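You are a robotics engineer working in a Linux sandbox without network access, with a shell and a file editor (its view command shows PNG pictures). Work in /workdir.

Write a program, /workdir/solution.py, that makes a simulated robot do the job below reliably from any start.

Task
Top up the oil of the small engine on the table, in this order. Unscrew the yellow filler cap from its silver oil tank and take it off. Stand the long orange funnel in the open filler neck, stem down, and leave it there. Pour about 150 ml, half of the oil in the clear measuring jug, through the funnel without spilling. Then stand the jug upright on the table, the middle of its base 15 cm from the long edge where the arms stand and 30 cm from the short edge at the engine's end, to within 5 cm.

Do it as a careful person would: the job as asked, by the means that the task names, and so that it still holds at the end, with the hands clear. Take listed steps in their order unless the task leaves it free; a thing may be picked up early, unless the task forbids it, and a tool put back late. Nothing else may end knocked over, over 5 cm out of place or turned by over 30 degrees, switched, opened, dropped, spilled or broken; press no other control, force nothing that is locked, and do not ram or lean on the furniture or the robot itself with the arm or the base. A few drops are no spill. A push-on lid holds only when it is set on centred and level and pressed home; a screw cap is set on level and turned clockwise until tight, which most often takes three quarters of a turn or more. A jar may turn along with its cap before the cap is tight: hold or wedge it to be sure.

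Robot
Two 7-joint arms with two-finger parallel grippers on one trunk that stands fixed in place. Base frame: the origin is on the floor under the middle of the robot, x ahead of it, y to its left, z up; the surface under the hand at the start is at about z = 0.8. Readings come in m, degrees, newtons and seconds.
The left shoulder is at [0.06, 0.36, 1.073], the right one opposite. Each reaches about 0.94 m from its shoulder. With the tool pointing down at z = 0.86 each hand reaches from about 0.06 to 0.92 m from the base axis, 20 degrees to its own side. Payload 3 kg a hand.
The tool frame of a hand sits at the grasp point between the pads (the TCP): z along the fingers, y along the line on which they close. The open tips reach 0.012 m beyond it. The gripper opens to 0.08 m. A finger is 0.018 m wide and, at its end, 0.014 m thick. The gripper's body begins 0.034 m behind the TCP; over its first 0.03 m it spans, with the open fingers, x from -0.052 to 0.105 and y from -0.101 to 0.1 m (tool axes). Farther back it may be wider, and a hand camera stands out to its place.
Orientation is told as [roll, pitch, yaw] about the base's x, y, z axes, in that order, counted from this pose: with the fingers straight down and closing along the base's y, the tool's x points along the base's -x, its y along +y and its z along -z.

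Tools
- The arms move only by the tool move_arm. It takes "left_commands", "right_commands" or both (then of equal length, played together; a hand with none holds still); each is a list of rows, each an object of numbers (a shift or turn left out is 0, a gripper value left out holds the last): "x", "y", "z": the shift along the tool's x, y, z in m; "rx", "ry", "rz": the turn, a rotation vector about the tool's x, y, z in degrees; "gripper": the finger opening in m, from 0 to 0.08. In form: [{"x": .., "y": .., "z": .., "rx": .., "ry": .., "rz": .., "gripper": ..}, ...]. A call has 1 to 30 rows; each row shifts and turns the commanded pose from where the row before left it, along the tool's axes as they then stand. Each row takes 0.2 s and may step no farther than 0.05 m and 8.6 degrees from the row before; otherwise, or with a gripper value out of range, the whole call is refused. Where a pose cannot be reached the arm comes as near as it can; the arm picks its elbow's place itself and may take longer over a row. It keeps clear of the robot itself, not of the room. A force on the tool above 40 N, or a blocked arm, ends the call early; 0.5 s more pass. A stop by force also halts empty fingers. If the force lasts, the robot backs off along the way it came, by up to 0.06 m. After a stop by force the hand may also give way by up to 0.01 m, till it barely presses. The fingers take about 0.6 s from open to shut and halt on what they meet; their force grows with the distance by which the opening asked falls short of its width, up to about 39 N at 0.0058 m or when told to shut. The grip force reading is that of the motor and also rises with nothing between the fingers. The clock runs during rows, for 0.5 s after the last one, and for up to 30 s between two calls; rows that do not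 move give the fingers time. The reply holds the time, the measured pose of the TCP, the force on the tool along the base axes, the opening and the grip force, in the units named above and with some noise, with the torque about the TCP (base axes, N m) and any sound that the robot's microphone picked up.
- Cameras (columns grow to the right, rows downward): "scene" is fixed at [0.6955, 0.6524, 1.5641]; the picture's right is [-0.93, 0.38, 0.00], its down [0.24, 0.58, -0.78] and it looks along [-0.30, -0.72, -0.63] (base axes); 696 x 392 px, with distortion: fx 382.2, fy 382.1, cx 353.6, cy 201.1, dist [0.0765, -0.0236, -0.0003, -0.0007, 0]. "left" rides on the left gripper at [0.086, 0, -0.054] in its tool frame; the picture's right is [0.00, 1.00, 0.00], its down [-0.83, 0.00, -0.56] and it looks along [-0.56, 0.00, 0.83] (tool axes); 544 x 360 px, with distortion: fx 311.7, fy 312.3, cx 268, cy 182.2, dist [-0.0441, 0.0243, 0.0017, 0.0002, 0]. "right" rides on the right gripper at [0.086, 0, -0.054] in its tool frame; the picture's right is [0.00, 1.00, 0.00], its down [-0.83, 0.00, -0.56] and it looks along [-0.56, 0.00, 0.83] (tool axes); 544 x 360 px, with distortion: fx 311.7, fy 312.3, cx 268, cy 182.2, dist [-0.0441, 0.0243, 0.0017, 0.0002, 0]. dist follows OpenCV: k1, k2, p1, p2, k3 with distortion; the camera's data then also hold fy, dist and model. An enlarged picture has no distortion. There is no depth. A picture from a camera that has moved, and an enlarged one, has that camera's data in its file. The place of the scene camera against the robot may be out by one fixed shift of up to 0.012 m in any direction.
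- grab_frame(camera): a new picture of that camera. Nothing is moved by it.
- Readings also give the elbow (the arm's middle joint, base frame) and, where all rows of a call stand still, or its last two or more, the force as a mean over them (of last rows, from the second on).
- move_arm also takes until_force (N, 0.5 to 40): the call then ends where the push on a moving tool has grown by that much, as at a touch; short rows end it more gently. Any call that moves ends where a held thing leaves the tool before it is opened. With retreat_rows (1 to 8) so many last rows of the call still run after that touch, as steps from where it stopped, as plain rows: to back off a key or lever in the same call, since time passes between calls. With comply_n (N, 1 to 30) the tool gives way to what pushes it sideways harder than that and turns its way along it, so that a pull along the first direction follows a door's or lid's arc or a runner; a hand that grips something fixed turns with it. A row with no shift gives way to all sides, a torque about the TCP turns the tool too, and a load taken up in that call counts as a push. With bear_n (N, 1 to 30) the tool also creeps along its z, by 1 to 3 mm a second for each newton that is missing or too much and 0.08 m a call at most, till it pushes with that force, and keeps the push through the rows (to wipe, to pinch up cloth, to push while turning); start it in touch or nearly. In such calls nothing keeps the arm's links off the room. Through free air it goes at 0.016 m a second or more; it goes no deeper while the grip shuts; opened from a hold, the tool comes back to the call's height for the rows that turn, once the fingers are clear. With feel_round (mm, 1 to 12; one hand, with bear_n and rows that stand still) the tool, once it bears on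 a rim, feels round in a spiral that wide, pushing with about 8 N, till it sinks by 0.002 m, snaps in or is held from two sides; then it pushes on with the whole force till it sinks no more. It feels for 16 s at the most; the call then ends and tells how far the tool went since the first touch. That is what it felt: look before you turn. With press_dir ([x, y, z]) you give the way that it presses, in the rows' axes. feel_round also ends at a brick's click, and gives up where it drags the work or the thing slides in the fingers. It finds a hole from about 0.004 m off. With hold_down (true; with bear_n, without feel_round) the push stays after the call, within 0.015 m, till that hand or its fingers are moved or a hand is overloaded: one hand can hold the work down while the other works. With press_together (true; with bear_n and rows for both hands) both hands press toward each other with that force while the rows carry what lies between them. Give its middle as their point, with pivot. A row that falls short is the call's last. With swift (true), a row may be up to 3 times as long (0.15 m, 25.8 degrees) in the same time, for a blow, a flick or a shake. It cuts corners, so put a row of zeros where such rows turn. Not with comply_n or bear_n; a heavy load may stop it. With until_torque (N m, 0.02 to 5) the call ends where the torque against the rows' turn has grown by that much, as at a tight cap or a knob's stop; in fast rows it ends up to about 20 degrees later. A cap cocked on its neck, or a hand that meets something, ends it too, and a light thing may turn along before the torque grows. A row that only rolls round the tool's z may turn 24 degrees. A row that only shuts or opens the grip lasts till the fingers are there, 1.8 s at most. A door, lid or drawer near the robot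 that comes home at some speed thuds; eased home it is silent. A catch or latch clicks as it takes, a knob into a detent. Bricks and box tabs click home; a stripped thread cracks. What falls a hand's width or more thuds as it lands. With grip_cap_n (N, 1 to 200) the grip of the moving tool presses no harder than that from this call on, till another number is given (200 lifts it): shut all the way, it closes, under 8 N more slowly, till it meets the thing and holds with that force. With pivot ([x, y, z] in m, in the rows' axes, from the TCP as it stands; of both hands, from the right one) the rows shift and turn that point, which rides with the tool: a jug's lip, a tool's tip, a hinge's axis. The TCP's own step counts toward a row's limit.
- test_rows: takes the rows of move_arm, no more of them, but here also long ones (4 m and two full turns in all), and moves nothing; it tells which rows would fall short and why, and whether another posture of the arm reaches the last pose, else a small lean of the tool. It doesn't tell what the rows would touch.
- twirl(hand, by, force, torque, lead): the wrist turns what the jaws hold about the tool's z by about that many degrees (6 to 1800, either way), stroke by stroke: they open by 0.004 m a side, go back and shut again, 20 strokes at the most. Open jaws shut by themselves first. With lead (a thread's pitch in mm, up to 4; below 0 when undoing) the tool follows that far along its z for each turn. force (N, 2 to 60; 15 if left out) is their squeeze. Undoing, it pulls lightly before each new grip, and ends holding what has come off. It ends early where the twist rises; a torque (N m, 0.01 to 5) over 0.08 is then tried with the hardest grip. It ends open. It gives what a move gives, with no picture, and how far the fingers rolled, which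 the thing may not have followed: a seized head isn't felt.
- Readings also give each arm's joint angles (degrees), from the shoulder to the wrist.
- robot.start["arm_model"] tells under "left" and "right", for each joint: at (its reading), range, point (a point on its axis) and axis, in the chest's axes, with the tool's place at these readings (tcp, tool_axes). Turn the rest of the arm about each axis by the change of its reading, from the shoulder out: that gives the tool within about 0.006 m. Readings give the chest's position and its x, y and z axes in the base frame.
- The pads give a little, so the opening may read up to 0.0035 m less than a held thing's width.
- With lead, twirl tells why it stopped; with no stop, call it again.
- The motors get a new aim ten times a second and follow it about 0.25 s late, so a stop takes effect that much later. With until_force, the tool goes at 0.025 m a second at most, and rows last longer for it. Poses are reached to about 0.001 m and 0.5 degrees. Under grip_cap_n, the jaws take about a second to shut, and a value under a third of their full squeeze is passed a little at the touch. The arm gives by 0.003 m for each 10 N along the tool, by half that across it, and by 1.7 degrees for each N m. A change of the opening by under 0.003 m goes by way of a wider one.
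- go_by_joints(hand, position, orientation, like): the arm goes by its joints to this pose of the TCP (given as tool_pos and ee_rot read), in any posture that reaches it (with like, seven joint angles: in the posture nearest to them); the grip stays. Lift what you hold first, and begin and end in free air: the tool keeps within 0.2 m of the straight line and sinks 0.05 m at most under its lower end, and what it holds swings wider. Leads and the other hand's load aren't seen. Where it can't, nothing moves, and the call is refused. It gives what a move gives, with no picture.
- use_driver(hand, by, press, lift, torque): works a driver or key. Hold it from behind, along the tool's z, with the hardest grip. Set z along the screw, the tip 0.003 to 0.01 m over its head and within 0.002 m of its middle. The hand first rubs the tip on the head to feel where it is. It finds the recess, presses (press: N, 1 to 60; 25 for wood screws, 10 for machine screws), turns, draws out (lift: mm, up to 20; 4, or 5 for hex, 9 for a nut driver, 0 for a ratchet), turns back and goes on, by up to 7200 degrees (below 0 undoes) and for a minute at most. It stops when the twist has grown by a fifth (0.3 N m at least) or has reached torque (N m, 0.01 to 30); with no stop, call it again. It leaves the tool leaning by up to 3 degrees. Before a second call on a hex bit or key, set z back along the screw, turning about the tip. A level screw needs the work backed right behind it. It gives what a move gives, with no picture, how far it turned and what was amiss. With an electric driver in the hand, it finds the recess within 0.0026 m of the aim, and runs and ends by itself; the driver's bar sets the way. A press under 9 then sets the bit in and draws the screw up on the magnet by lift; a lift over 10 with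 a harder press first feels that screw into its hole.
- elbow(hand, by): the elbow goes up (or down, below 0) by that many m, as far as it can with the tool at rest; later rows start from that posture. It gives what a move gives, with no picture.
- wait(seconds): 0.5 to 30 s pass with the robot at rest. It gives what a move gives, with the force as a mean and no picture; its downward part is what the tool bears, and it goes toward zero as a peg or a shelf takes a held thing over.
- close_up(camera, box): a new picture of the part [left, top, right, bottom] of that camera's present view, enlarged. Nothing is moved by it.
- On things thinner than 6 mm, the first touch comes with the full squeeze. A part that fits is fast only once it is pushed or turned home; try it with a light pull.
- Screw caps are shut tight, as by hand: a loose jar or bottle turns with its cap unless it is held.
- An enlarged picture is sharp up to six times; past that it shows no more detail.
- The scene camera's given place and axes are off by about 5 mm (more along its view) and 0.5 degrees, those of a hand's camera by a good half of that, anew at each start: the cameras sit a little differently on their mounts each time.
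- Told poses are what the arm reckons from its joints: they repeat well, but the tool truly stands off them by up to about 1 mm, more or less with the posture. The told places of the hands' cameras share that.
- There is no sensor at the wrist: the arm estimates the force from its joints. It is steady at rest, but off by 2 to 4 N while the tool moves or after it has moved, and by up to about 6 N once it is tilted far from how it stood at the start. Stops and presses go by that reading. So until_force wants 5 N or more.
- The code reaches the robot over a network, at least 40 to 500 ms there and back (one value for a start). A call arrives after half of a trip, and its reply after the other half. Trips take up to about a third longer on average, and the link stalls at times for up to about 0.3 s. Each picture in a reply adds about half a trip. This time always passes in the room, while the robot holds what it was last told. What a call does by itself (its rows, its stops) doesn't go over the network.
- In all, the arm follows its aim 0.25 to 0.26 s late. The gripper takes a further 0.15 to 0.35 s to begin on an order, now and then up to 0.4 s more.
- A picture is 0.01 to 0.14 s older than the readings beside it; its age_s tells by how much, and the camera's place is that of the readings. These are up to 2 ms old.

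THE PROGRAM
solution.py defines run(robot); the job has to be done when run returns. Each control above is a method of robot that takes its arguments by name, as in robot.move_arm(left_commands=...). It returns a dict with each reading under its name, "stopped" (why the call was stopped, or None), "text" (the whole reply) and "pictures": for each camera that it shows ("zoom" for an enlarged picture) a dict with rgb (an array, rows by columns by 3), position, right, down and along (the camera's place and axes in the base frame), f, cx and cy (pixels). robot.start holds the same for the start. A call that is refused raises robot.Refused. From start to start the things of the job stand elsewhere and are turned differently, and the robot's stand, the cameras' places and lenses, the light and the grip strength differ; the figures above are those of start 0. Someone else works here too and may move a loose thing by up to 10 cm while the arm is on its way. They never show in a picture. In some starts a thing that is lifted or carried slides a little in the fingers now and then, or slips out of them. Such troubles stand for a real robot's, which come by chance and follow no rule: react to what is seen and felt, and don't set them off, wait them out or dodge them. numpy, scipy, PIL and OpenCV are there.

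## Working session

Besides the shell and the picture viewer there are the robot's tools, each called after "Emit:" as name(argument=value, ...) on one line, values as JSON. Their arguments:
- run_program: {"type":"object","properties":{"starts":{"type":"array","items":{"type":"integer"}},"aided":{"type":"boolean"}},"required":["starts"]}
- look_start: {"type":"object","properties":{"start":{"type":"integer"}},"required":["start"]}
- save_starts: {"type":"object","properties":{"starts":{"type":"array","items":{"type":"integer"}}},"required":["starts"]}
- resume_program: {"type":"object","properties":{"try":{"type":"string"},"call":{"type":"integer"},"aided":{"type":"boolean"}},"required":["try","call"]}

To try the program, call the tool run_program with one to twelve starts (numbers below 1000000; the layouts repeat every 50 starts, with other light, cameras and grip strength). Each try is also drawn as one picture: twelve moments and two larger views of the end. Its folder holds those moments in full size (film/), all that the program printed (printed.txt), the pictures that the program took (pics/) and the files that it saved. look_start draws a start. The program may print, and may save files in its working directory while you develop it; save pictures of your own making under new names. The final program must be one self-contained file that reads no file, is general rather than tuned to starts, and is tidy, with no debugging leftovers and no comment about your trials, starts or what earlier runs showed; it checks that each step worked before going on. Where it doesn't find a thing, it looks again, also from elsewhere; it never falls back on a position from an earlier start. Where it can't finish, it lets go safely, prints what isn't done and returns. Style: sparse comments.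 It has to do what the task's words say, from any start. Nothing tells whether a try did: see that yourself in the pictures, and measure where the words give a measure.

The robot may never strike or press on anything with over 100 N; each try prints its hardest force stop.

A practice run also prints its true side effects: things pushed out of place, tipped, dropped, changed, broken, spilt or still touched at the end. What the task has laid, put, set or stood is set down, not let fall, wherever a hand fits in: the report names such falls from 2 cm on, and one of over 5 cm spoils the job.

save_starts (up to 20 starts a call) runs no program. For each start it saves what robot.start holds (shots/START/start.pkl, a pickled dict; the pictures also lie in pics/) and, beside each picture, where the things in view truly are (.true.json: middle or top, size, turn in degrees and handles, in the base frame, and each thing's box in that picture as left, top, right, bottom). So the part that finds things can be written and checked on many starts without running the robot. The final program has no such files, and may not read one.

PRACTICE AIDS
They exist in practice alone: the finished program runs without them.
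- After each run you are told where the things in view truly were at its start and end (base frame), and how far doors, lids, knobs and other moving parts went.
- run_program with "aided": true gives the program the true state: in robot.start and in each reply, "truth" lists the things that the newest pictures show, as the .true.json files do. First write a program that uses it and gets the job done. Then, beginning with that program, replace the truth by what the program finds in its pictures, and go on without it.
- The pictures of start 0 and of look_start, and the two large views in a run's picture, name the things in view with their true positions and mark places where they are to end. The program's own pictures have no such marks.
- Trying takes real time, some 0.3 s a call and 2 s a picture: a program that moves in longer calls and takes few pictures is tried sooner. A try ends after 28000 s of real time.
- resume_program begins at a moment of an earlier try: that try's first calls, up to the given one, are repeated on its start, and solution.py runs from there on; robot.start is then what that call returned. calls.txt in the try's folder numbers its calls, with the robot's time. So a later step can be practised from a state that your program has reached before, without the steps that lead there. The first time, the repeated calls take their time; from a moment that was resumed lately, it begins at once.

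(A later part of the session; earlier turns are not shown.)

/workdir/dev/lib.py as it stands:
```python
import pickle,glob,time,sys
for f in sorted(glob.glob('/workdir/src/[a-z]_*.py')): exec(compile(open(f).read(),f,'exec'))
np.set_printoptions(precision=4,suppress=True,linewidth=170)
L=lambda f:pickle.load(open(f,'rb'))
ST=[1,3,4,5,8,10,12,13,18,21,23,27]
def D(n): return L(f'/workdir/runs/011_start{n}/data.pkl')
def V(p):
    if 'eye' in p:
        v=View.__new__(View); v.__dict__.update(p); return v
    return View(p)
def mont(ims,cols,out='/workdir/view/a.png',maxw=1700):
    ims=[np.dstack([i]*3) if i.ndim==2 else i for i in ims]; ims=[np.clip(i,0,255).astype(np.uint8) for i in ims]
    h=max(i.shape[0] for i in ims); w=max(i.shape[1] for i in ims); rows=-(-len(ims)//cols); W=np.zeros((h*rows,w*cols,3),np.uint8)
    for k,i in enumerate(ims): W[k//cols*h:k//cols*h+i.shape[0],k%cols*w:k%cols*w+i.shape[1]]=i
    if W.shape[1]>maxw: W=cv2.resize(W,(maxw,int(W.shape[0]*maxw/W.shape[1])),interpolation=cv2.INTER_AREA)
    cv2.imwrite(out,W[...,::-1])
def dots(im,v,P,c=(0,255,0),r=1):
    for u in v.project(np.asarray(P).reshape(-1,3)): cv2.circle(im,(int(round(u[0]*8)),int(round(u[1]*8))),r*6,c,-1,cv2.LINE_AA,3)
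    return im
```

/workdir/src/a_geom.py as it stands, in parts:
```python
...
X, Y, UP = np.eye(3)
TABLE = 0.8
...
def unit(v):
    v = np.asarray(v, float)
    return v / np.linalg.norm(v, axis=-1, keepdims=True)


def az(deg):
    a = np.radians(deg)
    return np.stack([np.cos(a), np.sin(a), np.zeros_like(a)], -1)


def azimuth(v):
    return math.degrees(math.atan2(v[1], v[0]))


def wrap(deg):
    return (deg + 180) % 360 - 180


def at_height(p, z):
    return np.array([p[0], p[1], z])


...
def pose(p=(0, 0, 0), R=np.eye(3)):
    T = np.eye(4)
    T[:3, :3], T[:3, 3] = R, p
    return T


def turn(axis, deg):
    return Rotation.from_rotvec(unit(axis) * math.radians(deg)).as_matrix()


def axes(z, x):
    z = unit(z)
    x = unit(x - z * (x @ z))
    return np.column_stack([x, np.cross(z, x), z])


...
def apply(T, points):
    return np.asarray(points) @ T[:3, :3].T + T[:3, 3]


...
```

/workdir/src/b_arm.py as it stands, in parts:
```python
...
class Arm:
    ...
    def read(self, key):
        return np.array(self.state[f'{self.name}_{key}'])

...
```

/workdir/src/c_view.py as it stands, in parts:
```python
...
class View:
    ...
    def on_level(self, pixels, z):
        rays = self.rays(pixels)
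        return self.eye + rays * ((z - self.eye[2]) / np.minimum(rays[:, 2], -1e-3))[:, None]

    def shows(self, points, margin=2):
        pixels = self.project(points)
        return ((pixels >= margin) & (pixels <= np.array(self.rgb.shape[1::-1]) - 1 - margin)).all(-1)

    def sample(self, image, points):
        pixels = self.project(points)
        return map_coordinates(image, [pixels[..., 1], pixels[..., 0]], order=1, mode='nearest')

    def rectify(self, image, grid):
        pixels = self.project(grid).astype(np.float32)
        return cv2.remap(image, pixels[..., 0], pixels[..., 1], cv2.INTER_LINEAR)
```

View /workdir/view/a.png

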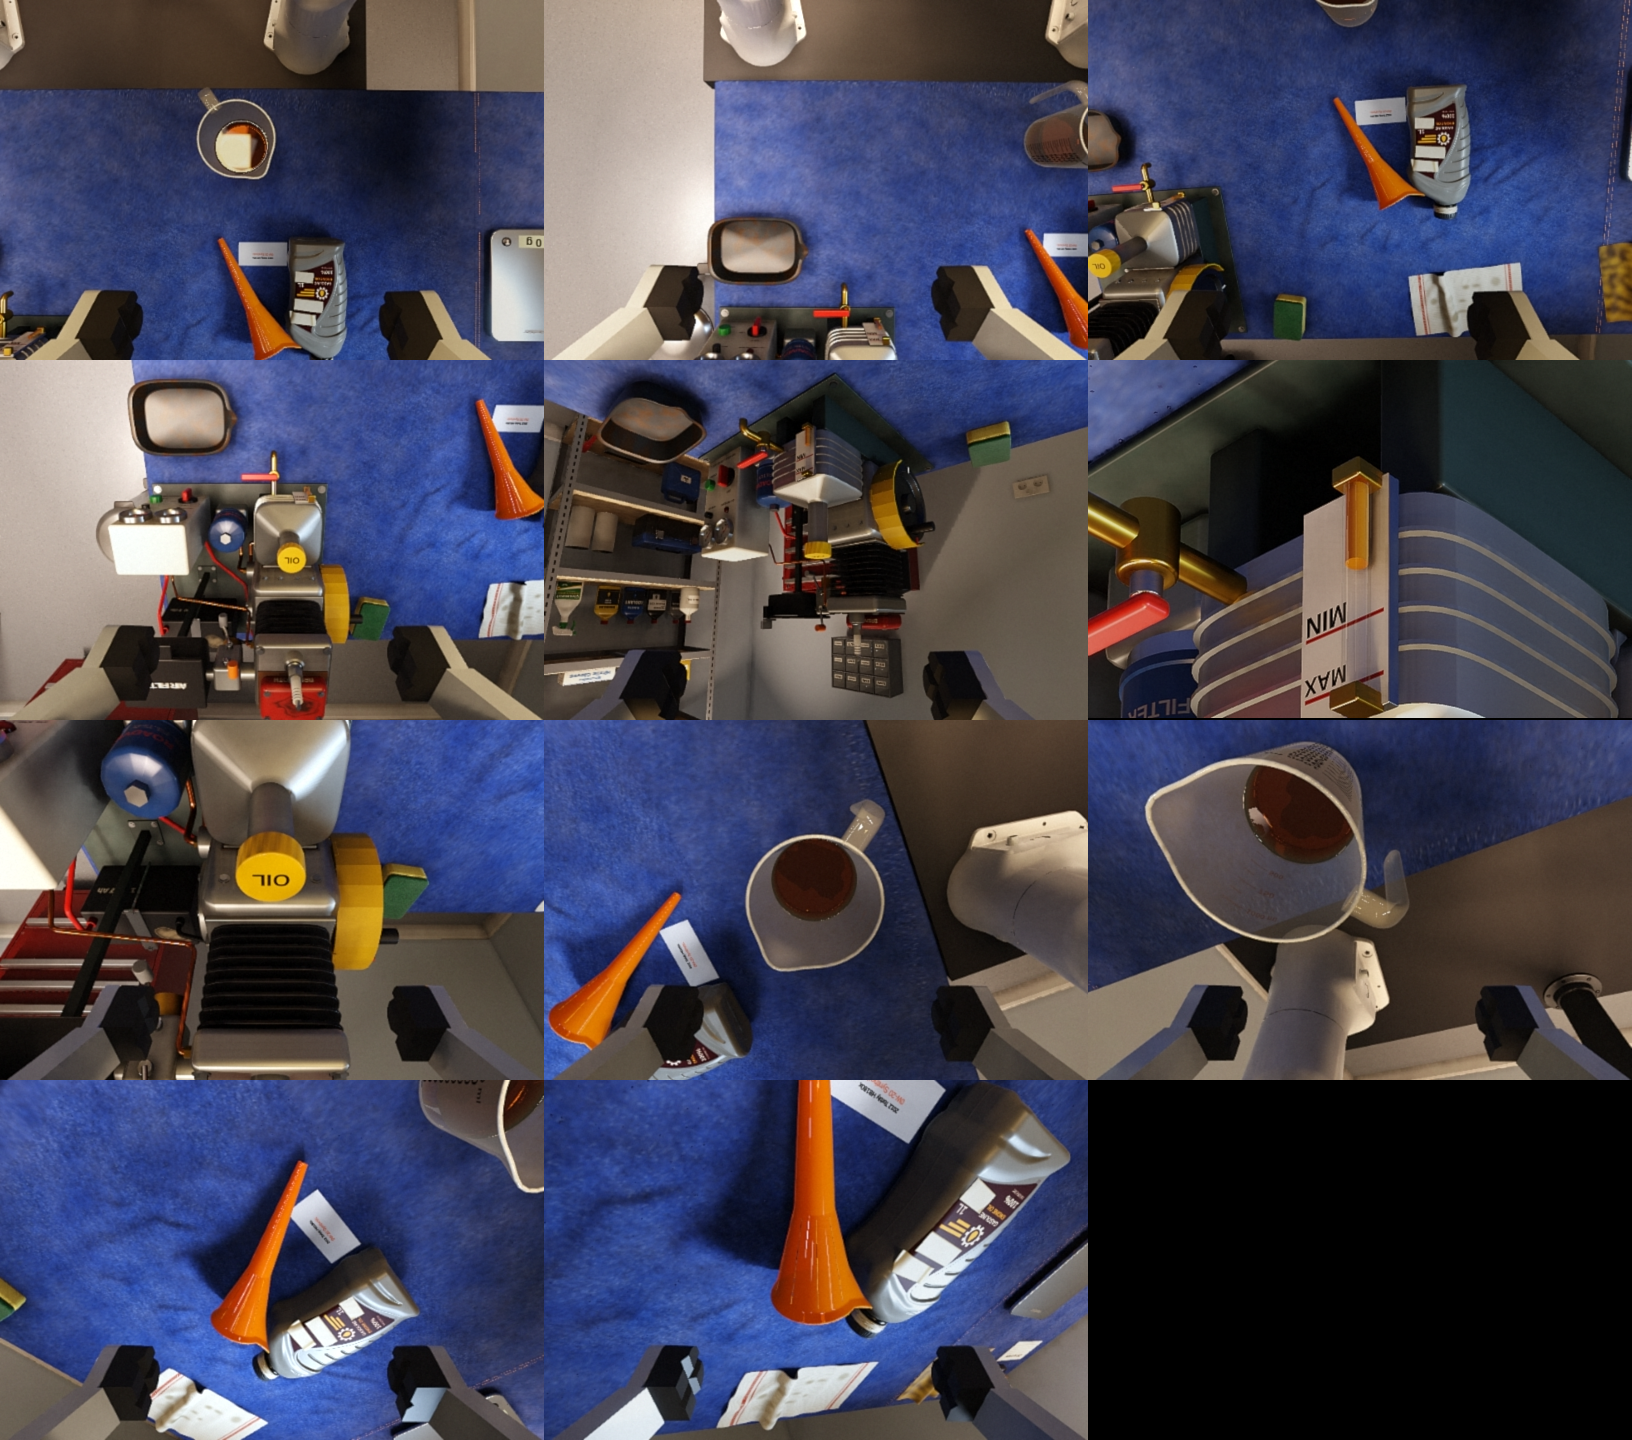

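View /workdir/view/b.png

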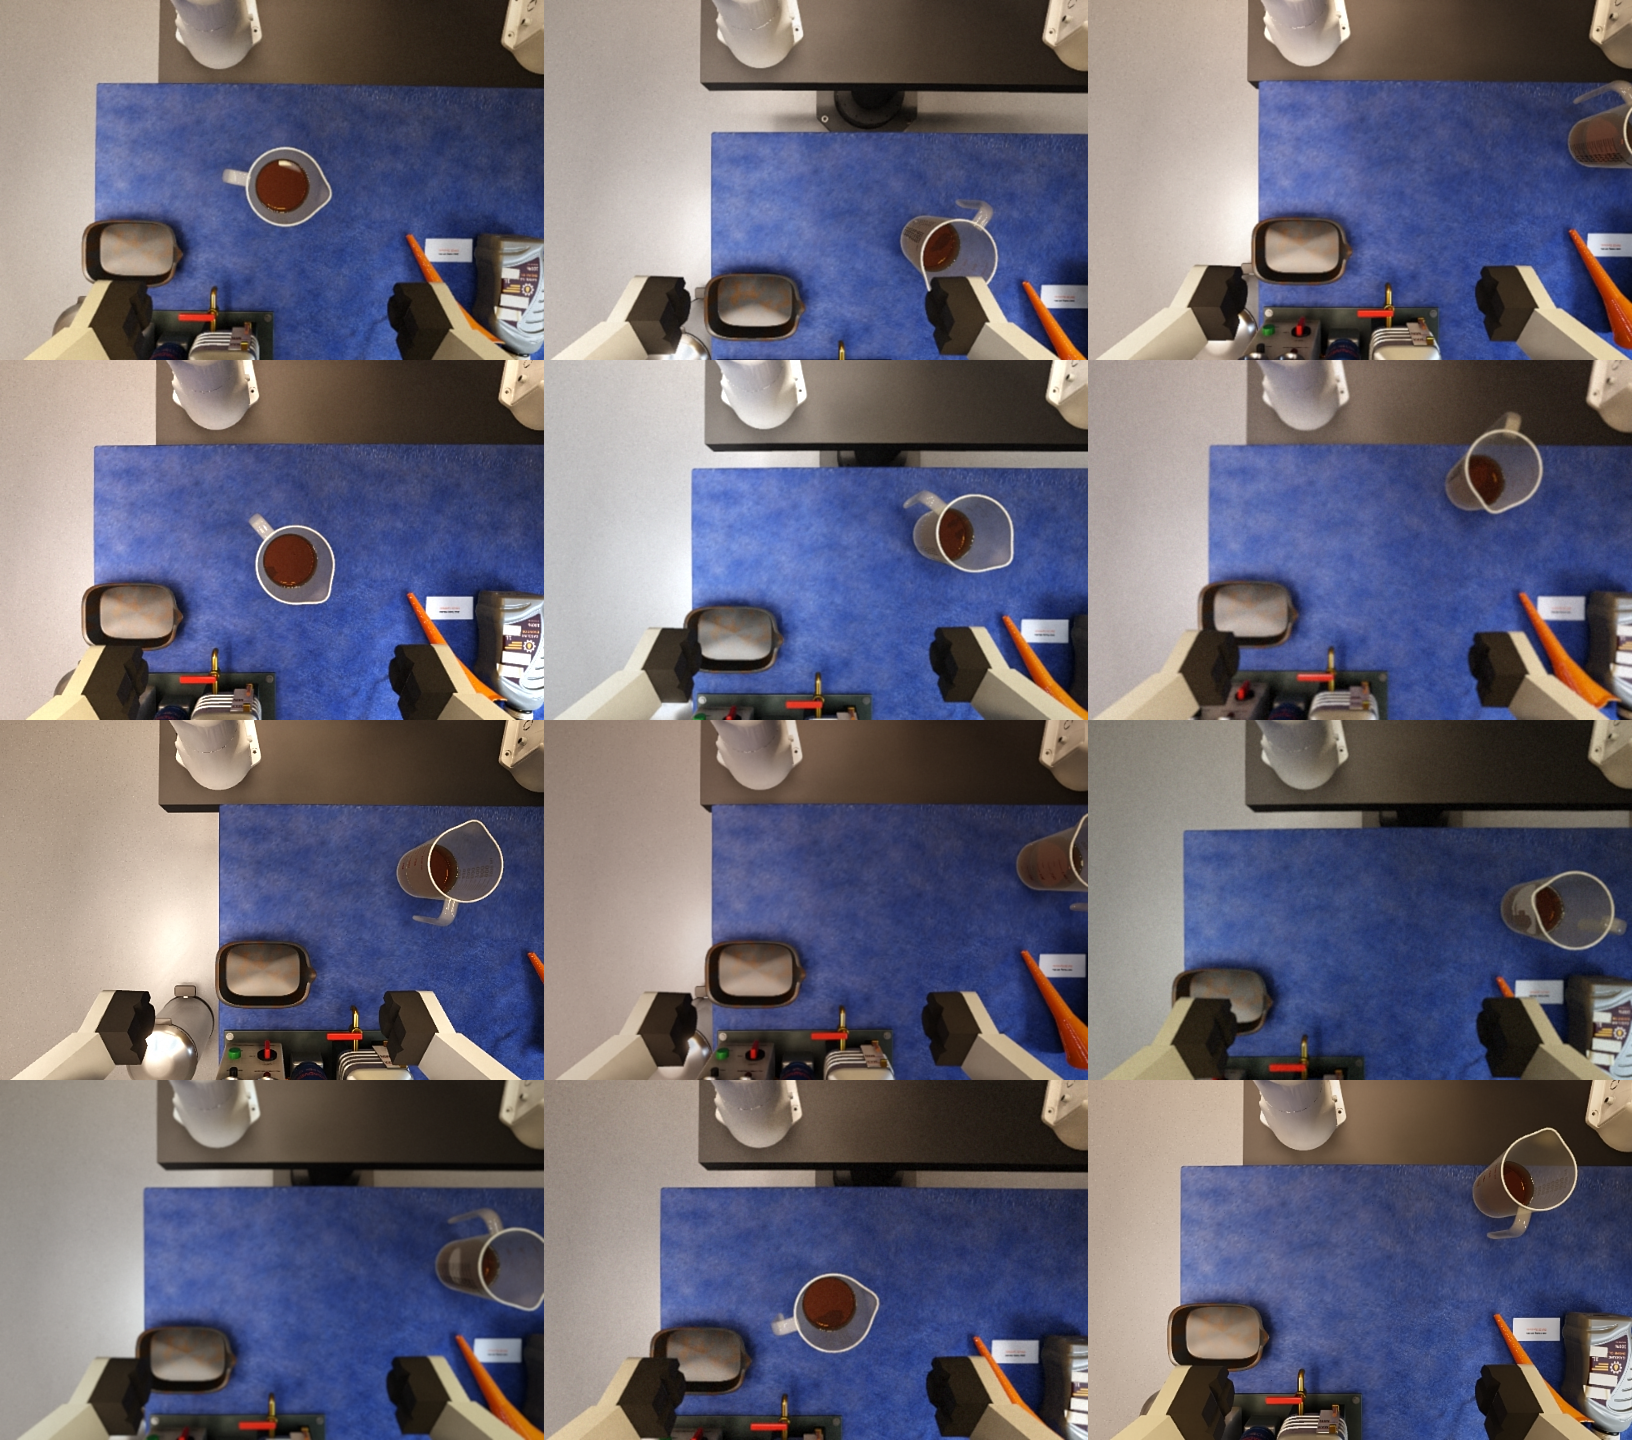

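```bash
cd /workdir; cat > /tmp/a.py <<'E'
exec(open('/workdir/dev/lib.py').read())
ims=[];prof=[]
for n in ST:
    d=D(n); T=d['truth']; j=T['measuring jug']; yaw=j['yaw']; ax=at_height(np.array(j['centre'])-0.0155*az(yaw),0.944); v=V(d['jug'])
    g=np.arange(-0.11,0.11,0.0006); G=ax+g[None,:,None]*az(yaw)+g[::-1,None,None]*az(yaw+90); ims.append(v.rectify(v.rgb,G))
    th=np.arange(0,360,5); rs=np.arange(0.05,0.078,0.0002); P=ax+az(yaw+th)[:,None]*rs[None,:,None]; I=v.sample(cv2.GaussianBlur(v.rgb[...,0].astype(np.float32),(0,0),0.8),P)
    r=rs[I.argmax(1)]; m=(th<110)|(th>250); m&=(th>15)&(th<345); A=np.c_[np.ones(72),np.cos(np.radians(th)),np.sin(np.radians(th))]
    c=least_squares(lambda c:(A@c-r)[m]*1000,[0.058,0,0],loss='cauchy').x; prof.append(r-A[:,1:]@c[1:]); 
    hs=lambda v,P:cv2.cvtColor(np.array([[[v.sample(v.rgb[...,k].astype(float),p[None])[0] for k in range(3)] for p in P]],np.float32)/255,cv2.COLOR_RGB2HSV)[0]
    cap=np.array(T['oil filler cap']['centre']); f=np.array(T['long funnel']['centre']); a=az(28)*0.989+UP*0.148; tip=f-0.122*a-0.006*az(118)
    h1=hs(V(d['B']),cap+0.014*az(np.arange(0,360,40))+0.009*UP); h2=hs(V(d['fun']),tip+np.linspace(0.02,0.22,15)[:,None]*a)
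    print(n,c*1000,'cap',np.round(np.percentile(h1,[10,90],axis=0).T.ravel(),2),'fun',np.round(np.percentile(h2,[10,90],axis=0).T.ravel(),2))
print(np.round(np.median(prof,0)*1000,1))
mont(ims,4)
ims=[]
for n in ST[:12:2]:
    d=D(n)
    for k in 'BW':
        h=cv2.cvtColor(cv2.GaussianBlur(d[k]['rgb'].astype(np.float32)/255,(0,0),0.8),cv2.COLOR_RGB2HSV); H,S,Vv=h.transpose(2,0,1); im=d[k]['rgb']//3
        im[(H>205)&(H<250)&(S>0.36)]=(0,0,255); im[(H>8)&(H<34)&(S>0.72)&(Vv>0.2)]=(255,100,0); im[(H>=34)&(H<65)&(S>0.55)&(Vv>0.25)]=(255,255,0); ims.append(im)
mont(ims,4,'view/b.png')
E
python /tmp/a.py
```

```text
1 [58.7189 -0.1284  3.0795] cap [50.67 53.93  0.64  0.78  1.    1.  ] fun [23.99 28.86  0.71  1.    0.92  0.98]
3 [59.0364 -0.3411  0.0364] cap [48.07 49.53  0.76  0.84  0.96  0.98] fun [27.58 30.53  0.95  1.    0.87  0.9 ]
4 [57.6675  5.3436  0.3414] cap [44.82 47.79  0.77  0.9   0.78  0.95] fun [23.53 26.78  0.89  0.99  0.85  0.93]
5 [59.3337 -2.3636  1.0856] cap [51.11 55.34  0.74  0.88  0.99  1.  ] fun [26.11 29.29  0.64  1.    0.94  0.99]
8 [57.9286  1.5976 -2.6362] cap [48.98 50.32  0.78  0.94  0.86  0.91] fun [22.6  28.71  0.76  0.98  0.82  0.93]
10 [58.0852  0.6484  0.103 ] cap [47.69 48.6   0.78  0.9   0.9   0.93] fun [25.36 29.6   0.85  0.99  0.86  0.89]
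12 [57.6051  2.3903  1.4488] cap [44.34 45.63  0.83  0.98  0.86  0.89] fun [22.83 24.44  0.91  0.99  0.74  0.76]
13 [57.5445  1.7266 -1.2376] cap [44.85 45.88  0.83  0.92  0.86  0.89] fun [24.14 26.06  0.98  1.    0.76  0.8 ]
18 [59.1621  0.321  -0.1687] cap [47.12 49.52  0.94  0.99  0.85  0.89] fun [22.97 27.75  0.69  1.    0.78  0.87]
21 [58.7141 -0.3681 -1.4288] cap [47.23 48.93  0.97  0.99  0.81  0.85] fun [25.97 29.    0.91  1.    0.76  0.8 ]
23 [59.3113  4.8645  0.2715] cap [42.7  45.42  0.82  0.99  0.76  0.9 ] fun [28.28 30.24  0.97  1.    0.9   0.94]
27 [59.4043  2.1447  1.1724] cap [46.7  50.22  0.65  0.79  0.96  1.  ] fun [27.9  30.71  0.86  1.    0.89  0.94]
[59.4 59.2 58.6 58.9 58.8 58.6 58.8 58.6 58.8 58.7 58.6 58.7 58.8 58.8 58.7 58.9 58.7 58.6 58.6 58.8 58.6 58.8 58.6 58.5 58.9 58.9 58.7 58.7 58.9 59.  59.3 60.4 61.9
 64.3 66.7 69.1 70.1 69.4 67.1 64.4 62.1 60.2 59.3 58.8 58.9 58.8 58.8 58.6 58.7 58.9 58.8 58.6 58.7 58.6 58.9 58.7 58.6 58.6 58.9 58.7 58.6 58.7 58.9 58.8 58.8 58.6
 58.8 58.6 58.7 58.7 58.6 59. ]
```

View /workdir/view/a.png

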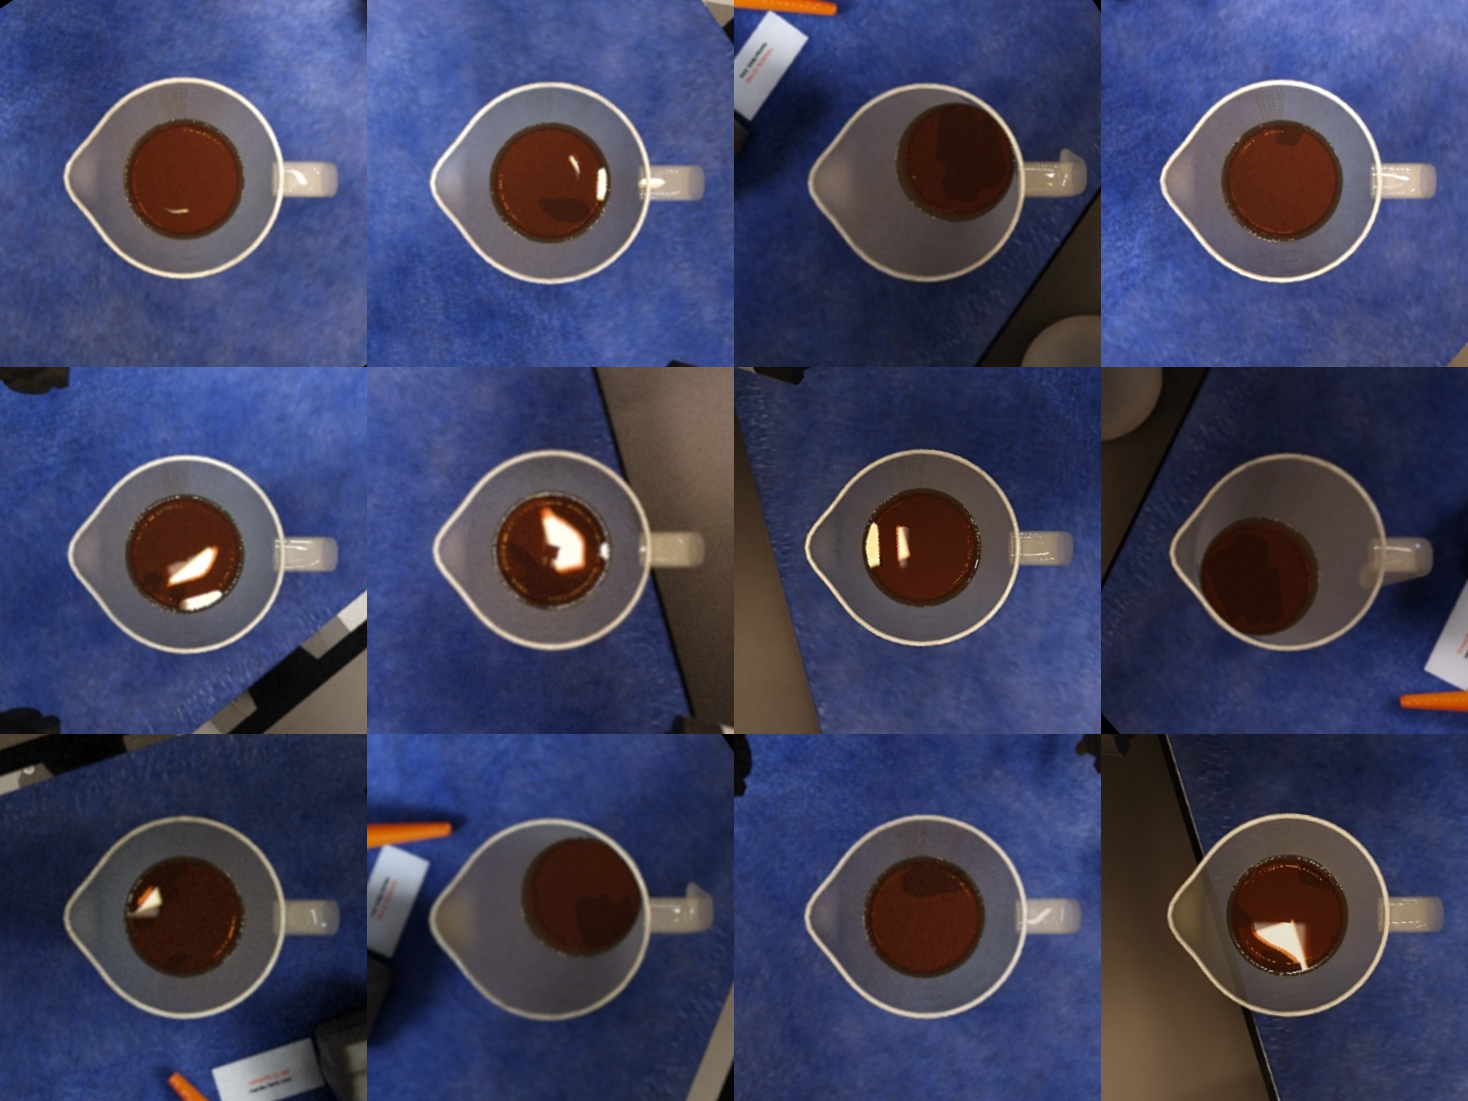

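View /workdir/view/b.png

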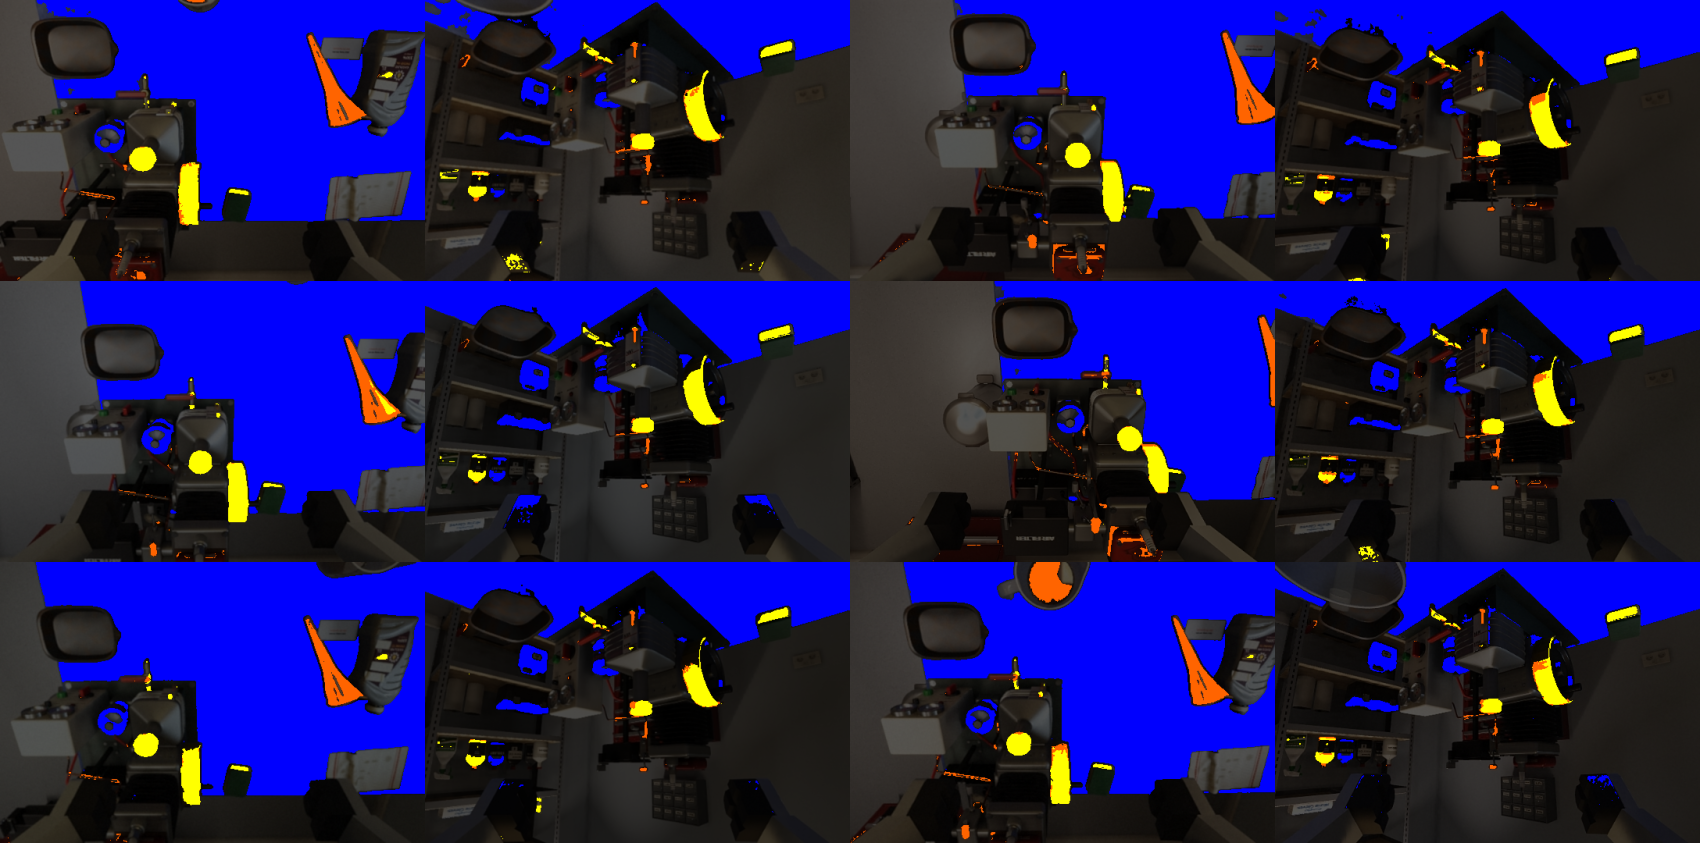

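```bash
cd /workdir/src; python - <<'E'
s=open('c_view.py').read()
s=s.rstrip()+'''

    def coloured(self, hue, saturation, value):
        h, s, v = cv2.split(cv2.cvtColor(cv2.GaussianBlur(self.rgb.astype(np.float32) / 255, (0, 0), 0.7),
                                         cv2.COLOR_RGB2HSV))
        return ((h > hue[0]) & (h < hue[1]) & (s > saturation) & (v > value)).astype(np.uint8)

    def cloth(self):
        return self.coloured((205, 255), 0.3, 0.03)


def level_grid(view, z, cell):
    """Points of the level z under the view, rows along x and columns along y."""
    h, w = view.rgb.shape[:2]
    corners = view.on_level([(0, 0), (w, 0), (0, h), (w, h)], z)
    low, high = np.maximum(corners.min(0), [0.05, -0.95, z]), np.minimum(corners.max(0), [1.15, 0.95, z])
    xs, ys = (np.arange(low[i], max(high[i], low[i] + 0.2), cell) for i in (0, 1))
    return np.stack(np.meshgrid(xs, ys, [z], indexing='ij'), -1)[:, :, 0]


def disc(radius):
    n = math.ceil(radius)
    return (np.hypot(*np.mgrid[-n:n + 1, -n:n + 1]) <= radius).astype(np.float32)


def peaks(score, count, spacing):
    score = score.copy()
    for _ in range(count):
        i, j = np.unravel_index(score.argmax(), score.shape)
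        yield i, j, score[i, j]
        score[max(0, i - spacing):i + spacing, max(0, j - spacing):j + spacing] = score.min()


def filled(mask):
    contours, _ = cv2.findContours(cv2.morphologyEx(mask, cv2.MORPH_CLOSE, np.ones((3, 3))),
                                   cv2.RETR_EXTERNAL, cv2.CHAIN_APPROX_SIMPLE)
    return cv2.drawContours(np.zeros_like(mask), contours, -1, 1, cv2.FILLED)


def softened(r):
    """Residuals whose squares grow only slowly for outliers."""
    return np.sign(r) * np.sqrt(np.log1p(r * r))


def straight_edge(points):
    """Most of the points lie on the line second = a + b * first; gives a, b and their number."""
    random = np.random.default_rng(0)
    best = np.zeros(len(points), bool)
    for _ in range(150 if len(points) > 30 else 0):
        p, q = points[random.choice(len(points), 2, replace=False)]
        if abs(q[0] - p[0]) > 0.05 and abs(q[1] - p[1]) < 0.6 * abs(q[0] - p[0]):
            near = np.abs(p[1] + (points[:, 0] - p[0]) * (q[1] - p[1]) / (q[0] - p[0]) - points[:, 1]) < 0.003
            best = near if near.sum() > best.sum() else best
    if best.sum() < 30:
        return 0.0, 0.0, 0
    b, a = np.polyfit(*points[best].T, 1)
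    return a, b, best.sum()


def find_corner(view):
    """The table's corner between the arms' long edge and the right end: x across the table, y along it."""
    grid = level_grid(view, TABLE, 0.002)
    mask = cv2.morphologyEx(view.rectify(view.cloth(), grid), cv2.MORPH_OPEN, np.ones((3, 3)))
    count, labels, stats, _ = cv2.connectedComponentsWithStats(mask)
    if count < 2:
        return None
    table = labels == 1 + stats[1:, cv2.CC_STAT_AREA].argmax()
    near = grid[table.argmax(0), np.arange(table.shape[1])][table.any(0)]
    end = grid[np.arange(len(table)), table.argmax(1)][table.any(1)]
    x0, slope, long_run = straight_edge(near[view.shows(near, 8)][:, [1, 0]])
    y0, end_slope, short_run = straight_edge(end[view.shows(end, 8)][:, :2])
    if long_run < 100 or short_run < 50 or abs(slope + end_slope) > 0.07:
        return None
    y = (y0 + end_slope * x0) / (1 - end_slope * slope)
    return pose([x0 + slope * y, y, TABLE], turn(UP, -math.degrees(math.atan(slope))))


class Turned:
    """A plain-coloured thing that is round about the z of its pose; found by its outline."""

    def __init__(self, profile, colour, rings):
        stations, radii = np.array(profile).T
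        self.colour, self.length = colour, stations[-1]
        self.s = np.linspace(0, self.length, rings + 2)
        self.r = np.interp(self.s, stations, radii)
        self.slope = np.gradient(self.r, self.s)

    def mask(self, view):
        return filled(view.coloured(*self.colour))

    def outline(self, T, eye):
        """Points of the outline as seen from eye, and which of them count."""
        axis = T[:3, 2]
        centres = T[:3, 3] + self.s[:, None] * axis
        along = (centres - eye) @ axis
        away = centres[0] - eye - along[0] * axis
        u, v = unit(away), np.cross(axis, unit(away))
        grazing = np.arccos(np.clip((self.slope * along - self.r) / np.linalg.norm(away), -1, 1))
        points = [centres + self.r[:, None] * (np.cos(grazing)[:, None] * u + side * np.sin(grazing)[:, None] * v)
                  for side in (1, -1)]
        counts = [np.sin(grazing) > 0.05] * 2
        for i, outward in ((0, -1), (-1, 1)):
            angles = np.linspace(-1, 1, 4 + int(self.r[i] / 0.003))[1:-1]
            angles = angles * grazing[i] if outward * along[i] < 0 else math.pi + angles * (math.pi - grazing[i])
            points.append(centres[i] + self.r[i] * (np.cos(angles)[:, None] * u + np.sin(angles)[:, None] * v))
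            counts.append(np.ones(len(angles), bool))
        return np.vstack(points), np.concatenate(counts)

    def fit(self, views, T, slack, lean, anchor=0.0):
        """Fits the pose, held near T: the point at anchor within slack (m) along each axis of the base,
        the turns about its x and y within lean (degrees). Gives also the share of the outline that matches."""
        fields = []
        for view in views:
            mask = self.mask(view)
            fields.append(cv2.GaussianBlur(cv2.distanceTransform(1 - mask, cv2.DIST_L2, 5) - 0.5 * (1 - mask)
                                           - cv2.distanceTransform(mask, cv2.DIST_L2, 5) + 0.5 * mask, (0, 0), 0.8))

        def placed(x):
            R = T[:3, :3] @ Rotation.from_rotvec([x[3], x[4], 0], degrees=True).as_matrix()
            return pose(T[:3, 3] + x[:3] / 1000 + anchor * (T[:3, 2] - R[:, 2]), R)

        def misses(x):
            out = []
            for view, field in zip(views, fields):
                points, counts = self.outline(placed(x), view.eye)
                size = 1000 * np.linalg.norm(points - view.eye, axis=1) / view.f[0]
                out.append((view.sample(field, points) * size, counts & view.shows(points), size))
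            return out

        x, limits = np.zeros(5), np.r_[1000 * np.array(slack), lean]
        for scale in (5.0, 1.0):
            used = [seen for _, seen, _ in misses(x)]
            x = least_squares(lambda x: np.r_[np.concatenate(
                [0.4 * seen * softened(miss / scale) for (miss, _, _), seen in zip(misses(x), used)]), x / limits / scale],
                x, diff_step=None, max_nfev=25).x
        share = min((seen & (np.abs(miss) < 1.2 + size)).sum() / max(seen.sum(), 0.6 * len(seen))
                    for miss, seen, size in misses(x))
        return placed(x), share


CAP_HIGH = 0.018
CAP_SEAT = TABLE + 0.212
CAP = Turned([(0, 0.0192), (CAP_HIGH, 0.0192)], ((35, 68), 0.45, 0.2), 3)
FUNNEL = Turned([(0, 0.0055), (0.144, 0.016), (0.225, 0.036), (0.232, 0.04)], ((9, 43), 0.55, 0.17), 28)


def find_caps(view, z):
    """Middles of the undersides of all that looks like the cap standing at the level z, best first."""
    cell = 0.002
    grid = level_grid(view, z + CAP_HIGH / 2, cell)
    mask = view.rectify(CAP.mask(view).astype(np.float32), grid)
    inner, outer = disc(0.016 / cell), disc(0.034 / cell)
    outer -= np.pad(disc(0.026 / cell), (len(outer) - len(disc(0.026 / cell))) // 2)
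    score = cv2.filter2D(mask, -1, inner / inner.sum()) - cv2.filter2D(mask, -1, outer / outer.sum())
    found = [CAP.fit([view], pose(at_height(grid[i, j], z)), (0.05, 0.05, 1e-4), (0.05, 0.05))
             for i, j, value in peaks(score, 3, 15) if value > 0.55]
    return [T[:3, 3] for T, share in sorted(found, key=lambda f: -f[1]) if share > 0.7]


def lying_funnel(tip, heading):
    """Its pose on the table: z from the tip to the mouth, x upward."""
    return pose(at_height(tip, TABLE + 0.0055), axes(az(heading) + 0.149 * UP, UP))


def orange_patches(view):
    """The larger orange patches, as points of the level where a lying funnel would be."""
    grid = level_grid(view, TABLE + 0.022, 0.002)
    count, labels, stats, _ = cv2.connectedComponentsWithStats(view.rectify(FUNNEL.mask(view), grid))
    areas = stats[1:, cv2.CC_STAT_AREA]
    return [grid[labels == 1 + i] for i in np.argsort(-areas)[:3] if areas[i] > 450]


def find_lying_funnel(view):
    best, best_share = None, 0.7
    for patch in orange_patches(view):
        middle = patch.mean(0)
        direction = np.linalg.svd(patch - middle, full_matrices=False)[2][0]
        for d in (direction, -direction):
            s = (patch - middle) @ d
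            for start in {round(s.min(), 2), round(s.max() - FUNNEL.length - 0.01, 2)}:
                T, share = FUNNEL.fit([view], lying_funnel(middle + start * d, azimuth(d)), (0.05, 0.05, 5e-4), (20, 0.3))
                if share > best_share:
                    best, best_share = T, share
        if best is not None:
            break
    return best


# The jug's pose: the middle of its base, z up its axis, x toward its handle.
JUG_HIGH = 0.144
RIM_ANGLES = np.arange(0, 360, 4.0)
RIM = az(RIM_ANGLES) * (0.0587 + 0.0114 * np.exp(-0.5 * ((RIM_ANGLES - 180) / 12.6) ** 2))[:, None] + JUG_HIGH * UP
RIM_OUT = unit(np.cross(np.roll(RIM, -1, 0) - np.roll(RIM, 1, 0), UP))
LIP = np.array([-0.071, 0, JUG_HIGH])


def standing_jug(p, heading):
    return pose(at_height(p, TABLE), turn(UP, heading))


def find_jug(view):
    """The standing jug, by the bright line of its rim."""
    cell = 0.0015
    grid = level_grid(view, TABLE + JUG_HIGH, cell)
    light = np.log(cv2.GaussianBlur(view.rgb[..., :2].min(2).astype(np.float32), (0, 0), 0.6) + 15)
    flat = cv2.GaussianBlur(view.rectify(light, grid), (0, 0), 0.7)
    ridges = np.minimum(cv2.morphologyEx(flat, cv2.MORPH_TOPHAT, disc(3).astype(np.uint8)), 0.3) * view.shows(grid)
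    ring = disc(0.0605 / cell)
    ring -= np.pad(disc(0.057 / cell), (len(ring) - len(disc(0.057 / cell))) // 2)
    score = cv2.filter2D(ridges.astype(np.float32), -1, ring / ring.sum(), borderType=cv2.BORDER_CONSTANT)
    offsets = np.arange(-0.008, 0.0081, 0.0004)

    def contrast(T):
        across = view.sample(light, apply(T, RIM[:, None] + RIM_OUT[:, None] * offsets[:, None]))
        return (across[:, 10:-10] - np.maximum(across[:, :-20], across[:, 20:])) * view.shows(apply(T, RIM))[:, None]

    best, best_share = None, 0.7
    for i, j, _ in peaks(score, 3, 20):
        heading = max(range(0, 360, 6), key=lambda a: np.clip(
            contrast(standing_jug(grid[i, j], a))[:, 7:14].max(1), 0, 0.25).sum())
        T = standing_jug(grid[i, j], heading)
        for _ in range(4):
            strength = contrast(T)
            miss, weight = offsets[10:-10][strength.argmax(1)], np.clip(strength.max(1), 0, 0.2)
            weight /= 1 + (miss / 0.002) ** 2
            moves = np.c_[RIM_OUT[:, :2], np.cross(RIM, RIM_OUT)[:, 2], (RIM * RIM_OUT).sum(1)]
            dx, dy, spin, scale = np.linalg.lstsq(moves * weight[:, None], miss * weight, rcond=None)[0]
            T = T @ pose([dx, dy, 0], turn(UP, np.clip(math.degrees(spin), -6, 6)))
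        sharp = contrast(T)[:, 5:16].max(1) > 0.08
        share = min(sharp.mean(), sharp[np.abs(RIM_ANGLES - 180) < 22].mean() + 0.2)
        if share > best_share and abs(scale) < 0.05:
            best, best_share = T, share
    return best


'''
open('c_view.py','w').write(s)
E
cd ..; cat > /tmp/a.py <<'E'
exec(open('/workdir/dev/lib.py').read())
r=lambda x:None if x is None else np.round(np.array(x)*1000,1)
for n in ST:
    d=D(n); T=d['truth']; j=T['measuring jug']; yaw=j['yaw']; ax=at_height(np.array(j['centre'])-0.0155*az(yaw),0.8); cap=np.array(T['oil filler cap']['centre'])
    f=np.array(T['long funnel']['centre']); a=az(28)*0.989+UP*0.148; tip=f-0.122*a-0.006*az(118)
    vs={k:V(d[k]) for k in d if k not in('truth','G')}; t=time.time()
    c=find_corner(vs['A']); print(n,'corner',r(c[:2,3]-cap[:2]+[0.525,0.28]),round(azimuth(c[:,0]),1),'cap',[(k,[r(p[:2]-cap[:2]) for p in find_caps(vs[k],CAP_SEAT)]) for k in ('B','D','cap')],round(time.time()-t,2))
    t=time.time(); o=[]
    for k in ('A','C','B','D','jug','jugpre','fun'):
        J=find_jug(vs[k]) if k in vs else None
        if J is not None: o.append(f'{k} {r(J[:2,3]-ax[:2])} {wrap(azimuth(J[:,0])-yaw):.1f}')
    print('   jug',' | '.join(o),round(time.time()-t,2)); t=time.time(); o=[]
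    for k in ('A','C','B','D','jug','fun','funpre'):
        J=find_lying_funnel(vs[k]) if k in vs else None
        if J is not None: o.append(f'{k} {r(J[:2,3]+0.13*J[:2,2]-(tip+0.13*a)[:2])} {azimuth(J[:,2]):.1f}')
    print('   fun',' | '.join(o),round(time.time()-t,2))
E
python /tmp/a.py
```

```text
1 corner [10.7  6. ] -0.3 cap [('B', []), ('D', []), ('cap', [])] 0.68
   jug A [ 3.4 -2.6] -0.6 | jug [ 3.1 -0.4] -0.6 | jugpre [-0.6 -2.4] -0.7 0.88
   fun C [-4.   0.9] 28.0 | B [ 2.7 -1. ] 28.3 | D [-4.5  1.8] 28.2 | fun [-0.8  0.1] 28.0 | funpre [-1.8 -0.4] 28.4 3.09
3 corner [7.6 2.2] -0.2 cap [('B', []), ('D', [array([ 2.5, -4.3])]), ('cap', [array([ 1.2, -1.2])])] 0.57
   jug C [ 1. -3.] -1.0 | B [-0.6 -0.6] 0.1 | D [-1.2 -2.3] -0.4 | jug [ 0.3 -0.2] 0.0 | jugpre [1.9 2.3] 0.4 0.87
   fun A [ 4.8 -0.1] 28.2 | C [ 6.3 -0.2] 28.5 | B [-3.1 -3.3] 29.1 | D [ 2.5 -0.6] 28.3 | fun [-2.  -1.5] 28.3 2.02
4 corner [5.9 9.3] 0.2 cap [('B', []), ('D', [array([ 12.2, -12.9])]), ('cap', [array([-2.9,  1. ])])] 0.48
   jug C [ 9.  -7.6] 0.3 | jug [-3.9 -3.2] -0.1 | jugpre [-0.1 -5.8] 0.4 0.9
   fun A [-2.8  4.2] 28.5 | C [12.2 -7.6] 28.2 | B [-7.3 -0.2] 29.0 | D [10.4 -7.4] 28.4 | jug [-5.6 -1.1] 28.2 | fun [-6.  -1.8] 28.7 | funpre [-8.8 -2.4] 29.7 2.57
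5 corner [12.9  1.7] 0.3 cap [('B', []), ('D', []), ('cap', [])] 0.87
   jug A [ 2.1 -1.4] 0.1 | jug [2.5 0.8] 0.3 | jugpre [-2.3  3.7] 0.3 0.97
   fun C [-1.3 -8. ] 28.5 | B [-3.  -3.3] 29.2 | D [-2.5 -8.5] 28.4 | fun [1.2 0.5] 28.5 | funpre [-1.1 -1.3] 28.8 3.58
8 corner [10.   8.5] 0.3 cap [('B', []), ('D', [array([0.1, 3.3])]), ('cap', [array([-1.6,  1.9])])] 0.63
   jug A [-2.7 -0.5] 0.1 | C [-1.3  0.2] 0.9 | jug [-3.   0.5] -0.2 | jugpre [-1.4 -1.9] -0.1 1.28
   fun A [-0.6  7.1] 30.0 | C [1.4 2.8] 28.5 | B [-7.5 -2. ] 30.0 | D [0.5 2.4] 28.5 | fun [-1.8  2.7] 28.9 | funpre [-6.9 -1.8] 29.8 2.23
10 corner [11.   9.7] 0.0 cap [('B', []), ('D', []), ('cap', [array([ 0.7, -0.8])])] 0.74
   jug A [ 0.7 -0.7] -0.6 | C [3.2 2.9] 0.3 | jug [-0.7  0.1] 0.3 | jugpre [-1.1  0.3] 0.6 1.01
   fun C [1.9 4.7] 29.0 | fun [-4.1 -1.3] 28.6 | funpre [-4.6 -2.8] 29.4 4.13
12 corner [13.7  4.3] -0.1 cap [('B', [array([ 3.6, -3. ])]), ('D', [array([ 3.8, -1.3])]), ('cap', [array([ 2.9, -0.3])])] 0.7
   jug A [ 4.6 -4.8] -0.7 | C [1.5 0.9] 0.1 | jug [2.8 0.8] -0.2 | jugpre [ 2.5 -0.1] -0.3 1.39
   fun C [-3.8  0.7] 28.6 | D [-2.9  1. ] 28.6 | fun [4.1 1.9] 28.3 5.56
13 corner [11.8  1.9] 0.1 cap [('B', [array([ 3.1, -4.8])]), ('D', [array([ 4.5, -4.6])]), ('cap', [array([ 1. , -0.9])])] 1.2
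   jug C [ 3.2 -4.7] 0.6 | jug [ 2.1 -0.3] 0.3 | jugpre [ 0.6 -1.6] 0.6 0.99
   fun A [ 1.2 -8.6] 27.7 | C [ 2.1 -3.8] 28.3 | D [ 1.7 -3.7] 28.5 | jug [1.2 0.6] 28.0 | fun [ 2.1 -0.1] 28.3 | funpre [311.3 432.5] -128.0 4.35
18 corner [12.5  4.7] 0.3 cap [('B', []), ('D', []), ('cap', [])] 0.56
   jug A [-0.1  3.3] -0.2 | C [ 2.5 -2.1] -0.2 | D [ 1.2 -2. ] -0.5 | jug [0.3 0.4] 0.1 | jugpre [ 1.2 -0.3] -0.1 0.94
   fun C [ 4.8 -2.5] 28.3 | B [-3.2  0.6] 29.3 | D [ 3.3 -2.3] 28.4 | fun [-2.9 -1.1] 28.8 | funpre [-4.  -3.5] 29.4 4.03
21 corner [9.8 3.4] 0.1 cap [('B', []), ('D', []), ('cap', [])] 0.56
   jug A [-1.6 -1.3] 0.7 | C [-3.  -0.8] 0.2 | jug [-0.1  1.4] 0.4 | jugpre [-1.   2.1] 0.3 1.03
   fun A [1.1 3.3] 29.8 | C [-1.3  1.6] 28.8 | D [-4.   0.9] 28.7 | fun [-1.   0.6] 28.8 | funpre [-4.2 -2.2] 29.4 5.01
23 corner [ 7.  -2.9] 0.0 cap [('B', [array([119.9,  73.6])]), ('D', []), ('cap', [])] 0.71
   jug A [-0.3 -5.2] -0.2 | jug [ 1.7 -4.4] 0.2 | jugpre [-1.   1.8] 0.7 1.04
   fun C [-0.8  2.4] 28.3 | B [-7.1 -5.3] 29.0 | D [-1.8  2. ] 28.3 | fun [-1.9 -4.4] 28.5 | funpre [-5.5 -6.5] 29.2 5.45
27 corner [11.3  0.6] 0.0 cap [('B', []), ('D', []), ('cap', [])] 0.68
   jug A [ 1.4 -3.1] 0.2 | C [-0.9 -7.2] 1.0 | jug [2.3 0.5] 0.4 | jugpre [-2.6 -4.8] 0.3 1.2
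   fun C [-2.6 -5.9] 28.9 | B [-3.  -4.8] 28.5 | D [-1.6 -5.1] 28.8 | jug [4.9 2.3] 28.3 | fun [-2.8 -2.7] 28.4 | funpre [-2.8 -3.3] 28.6 7.19
```

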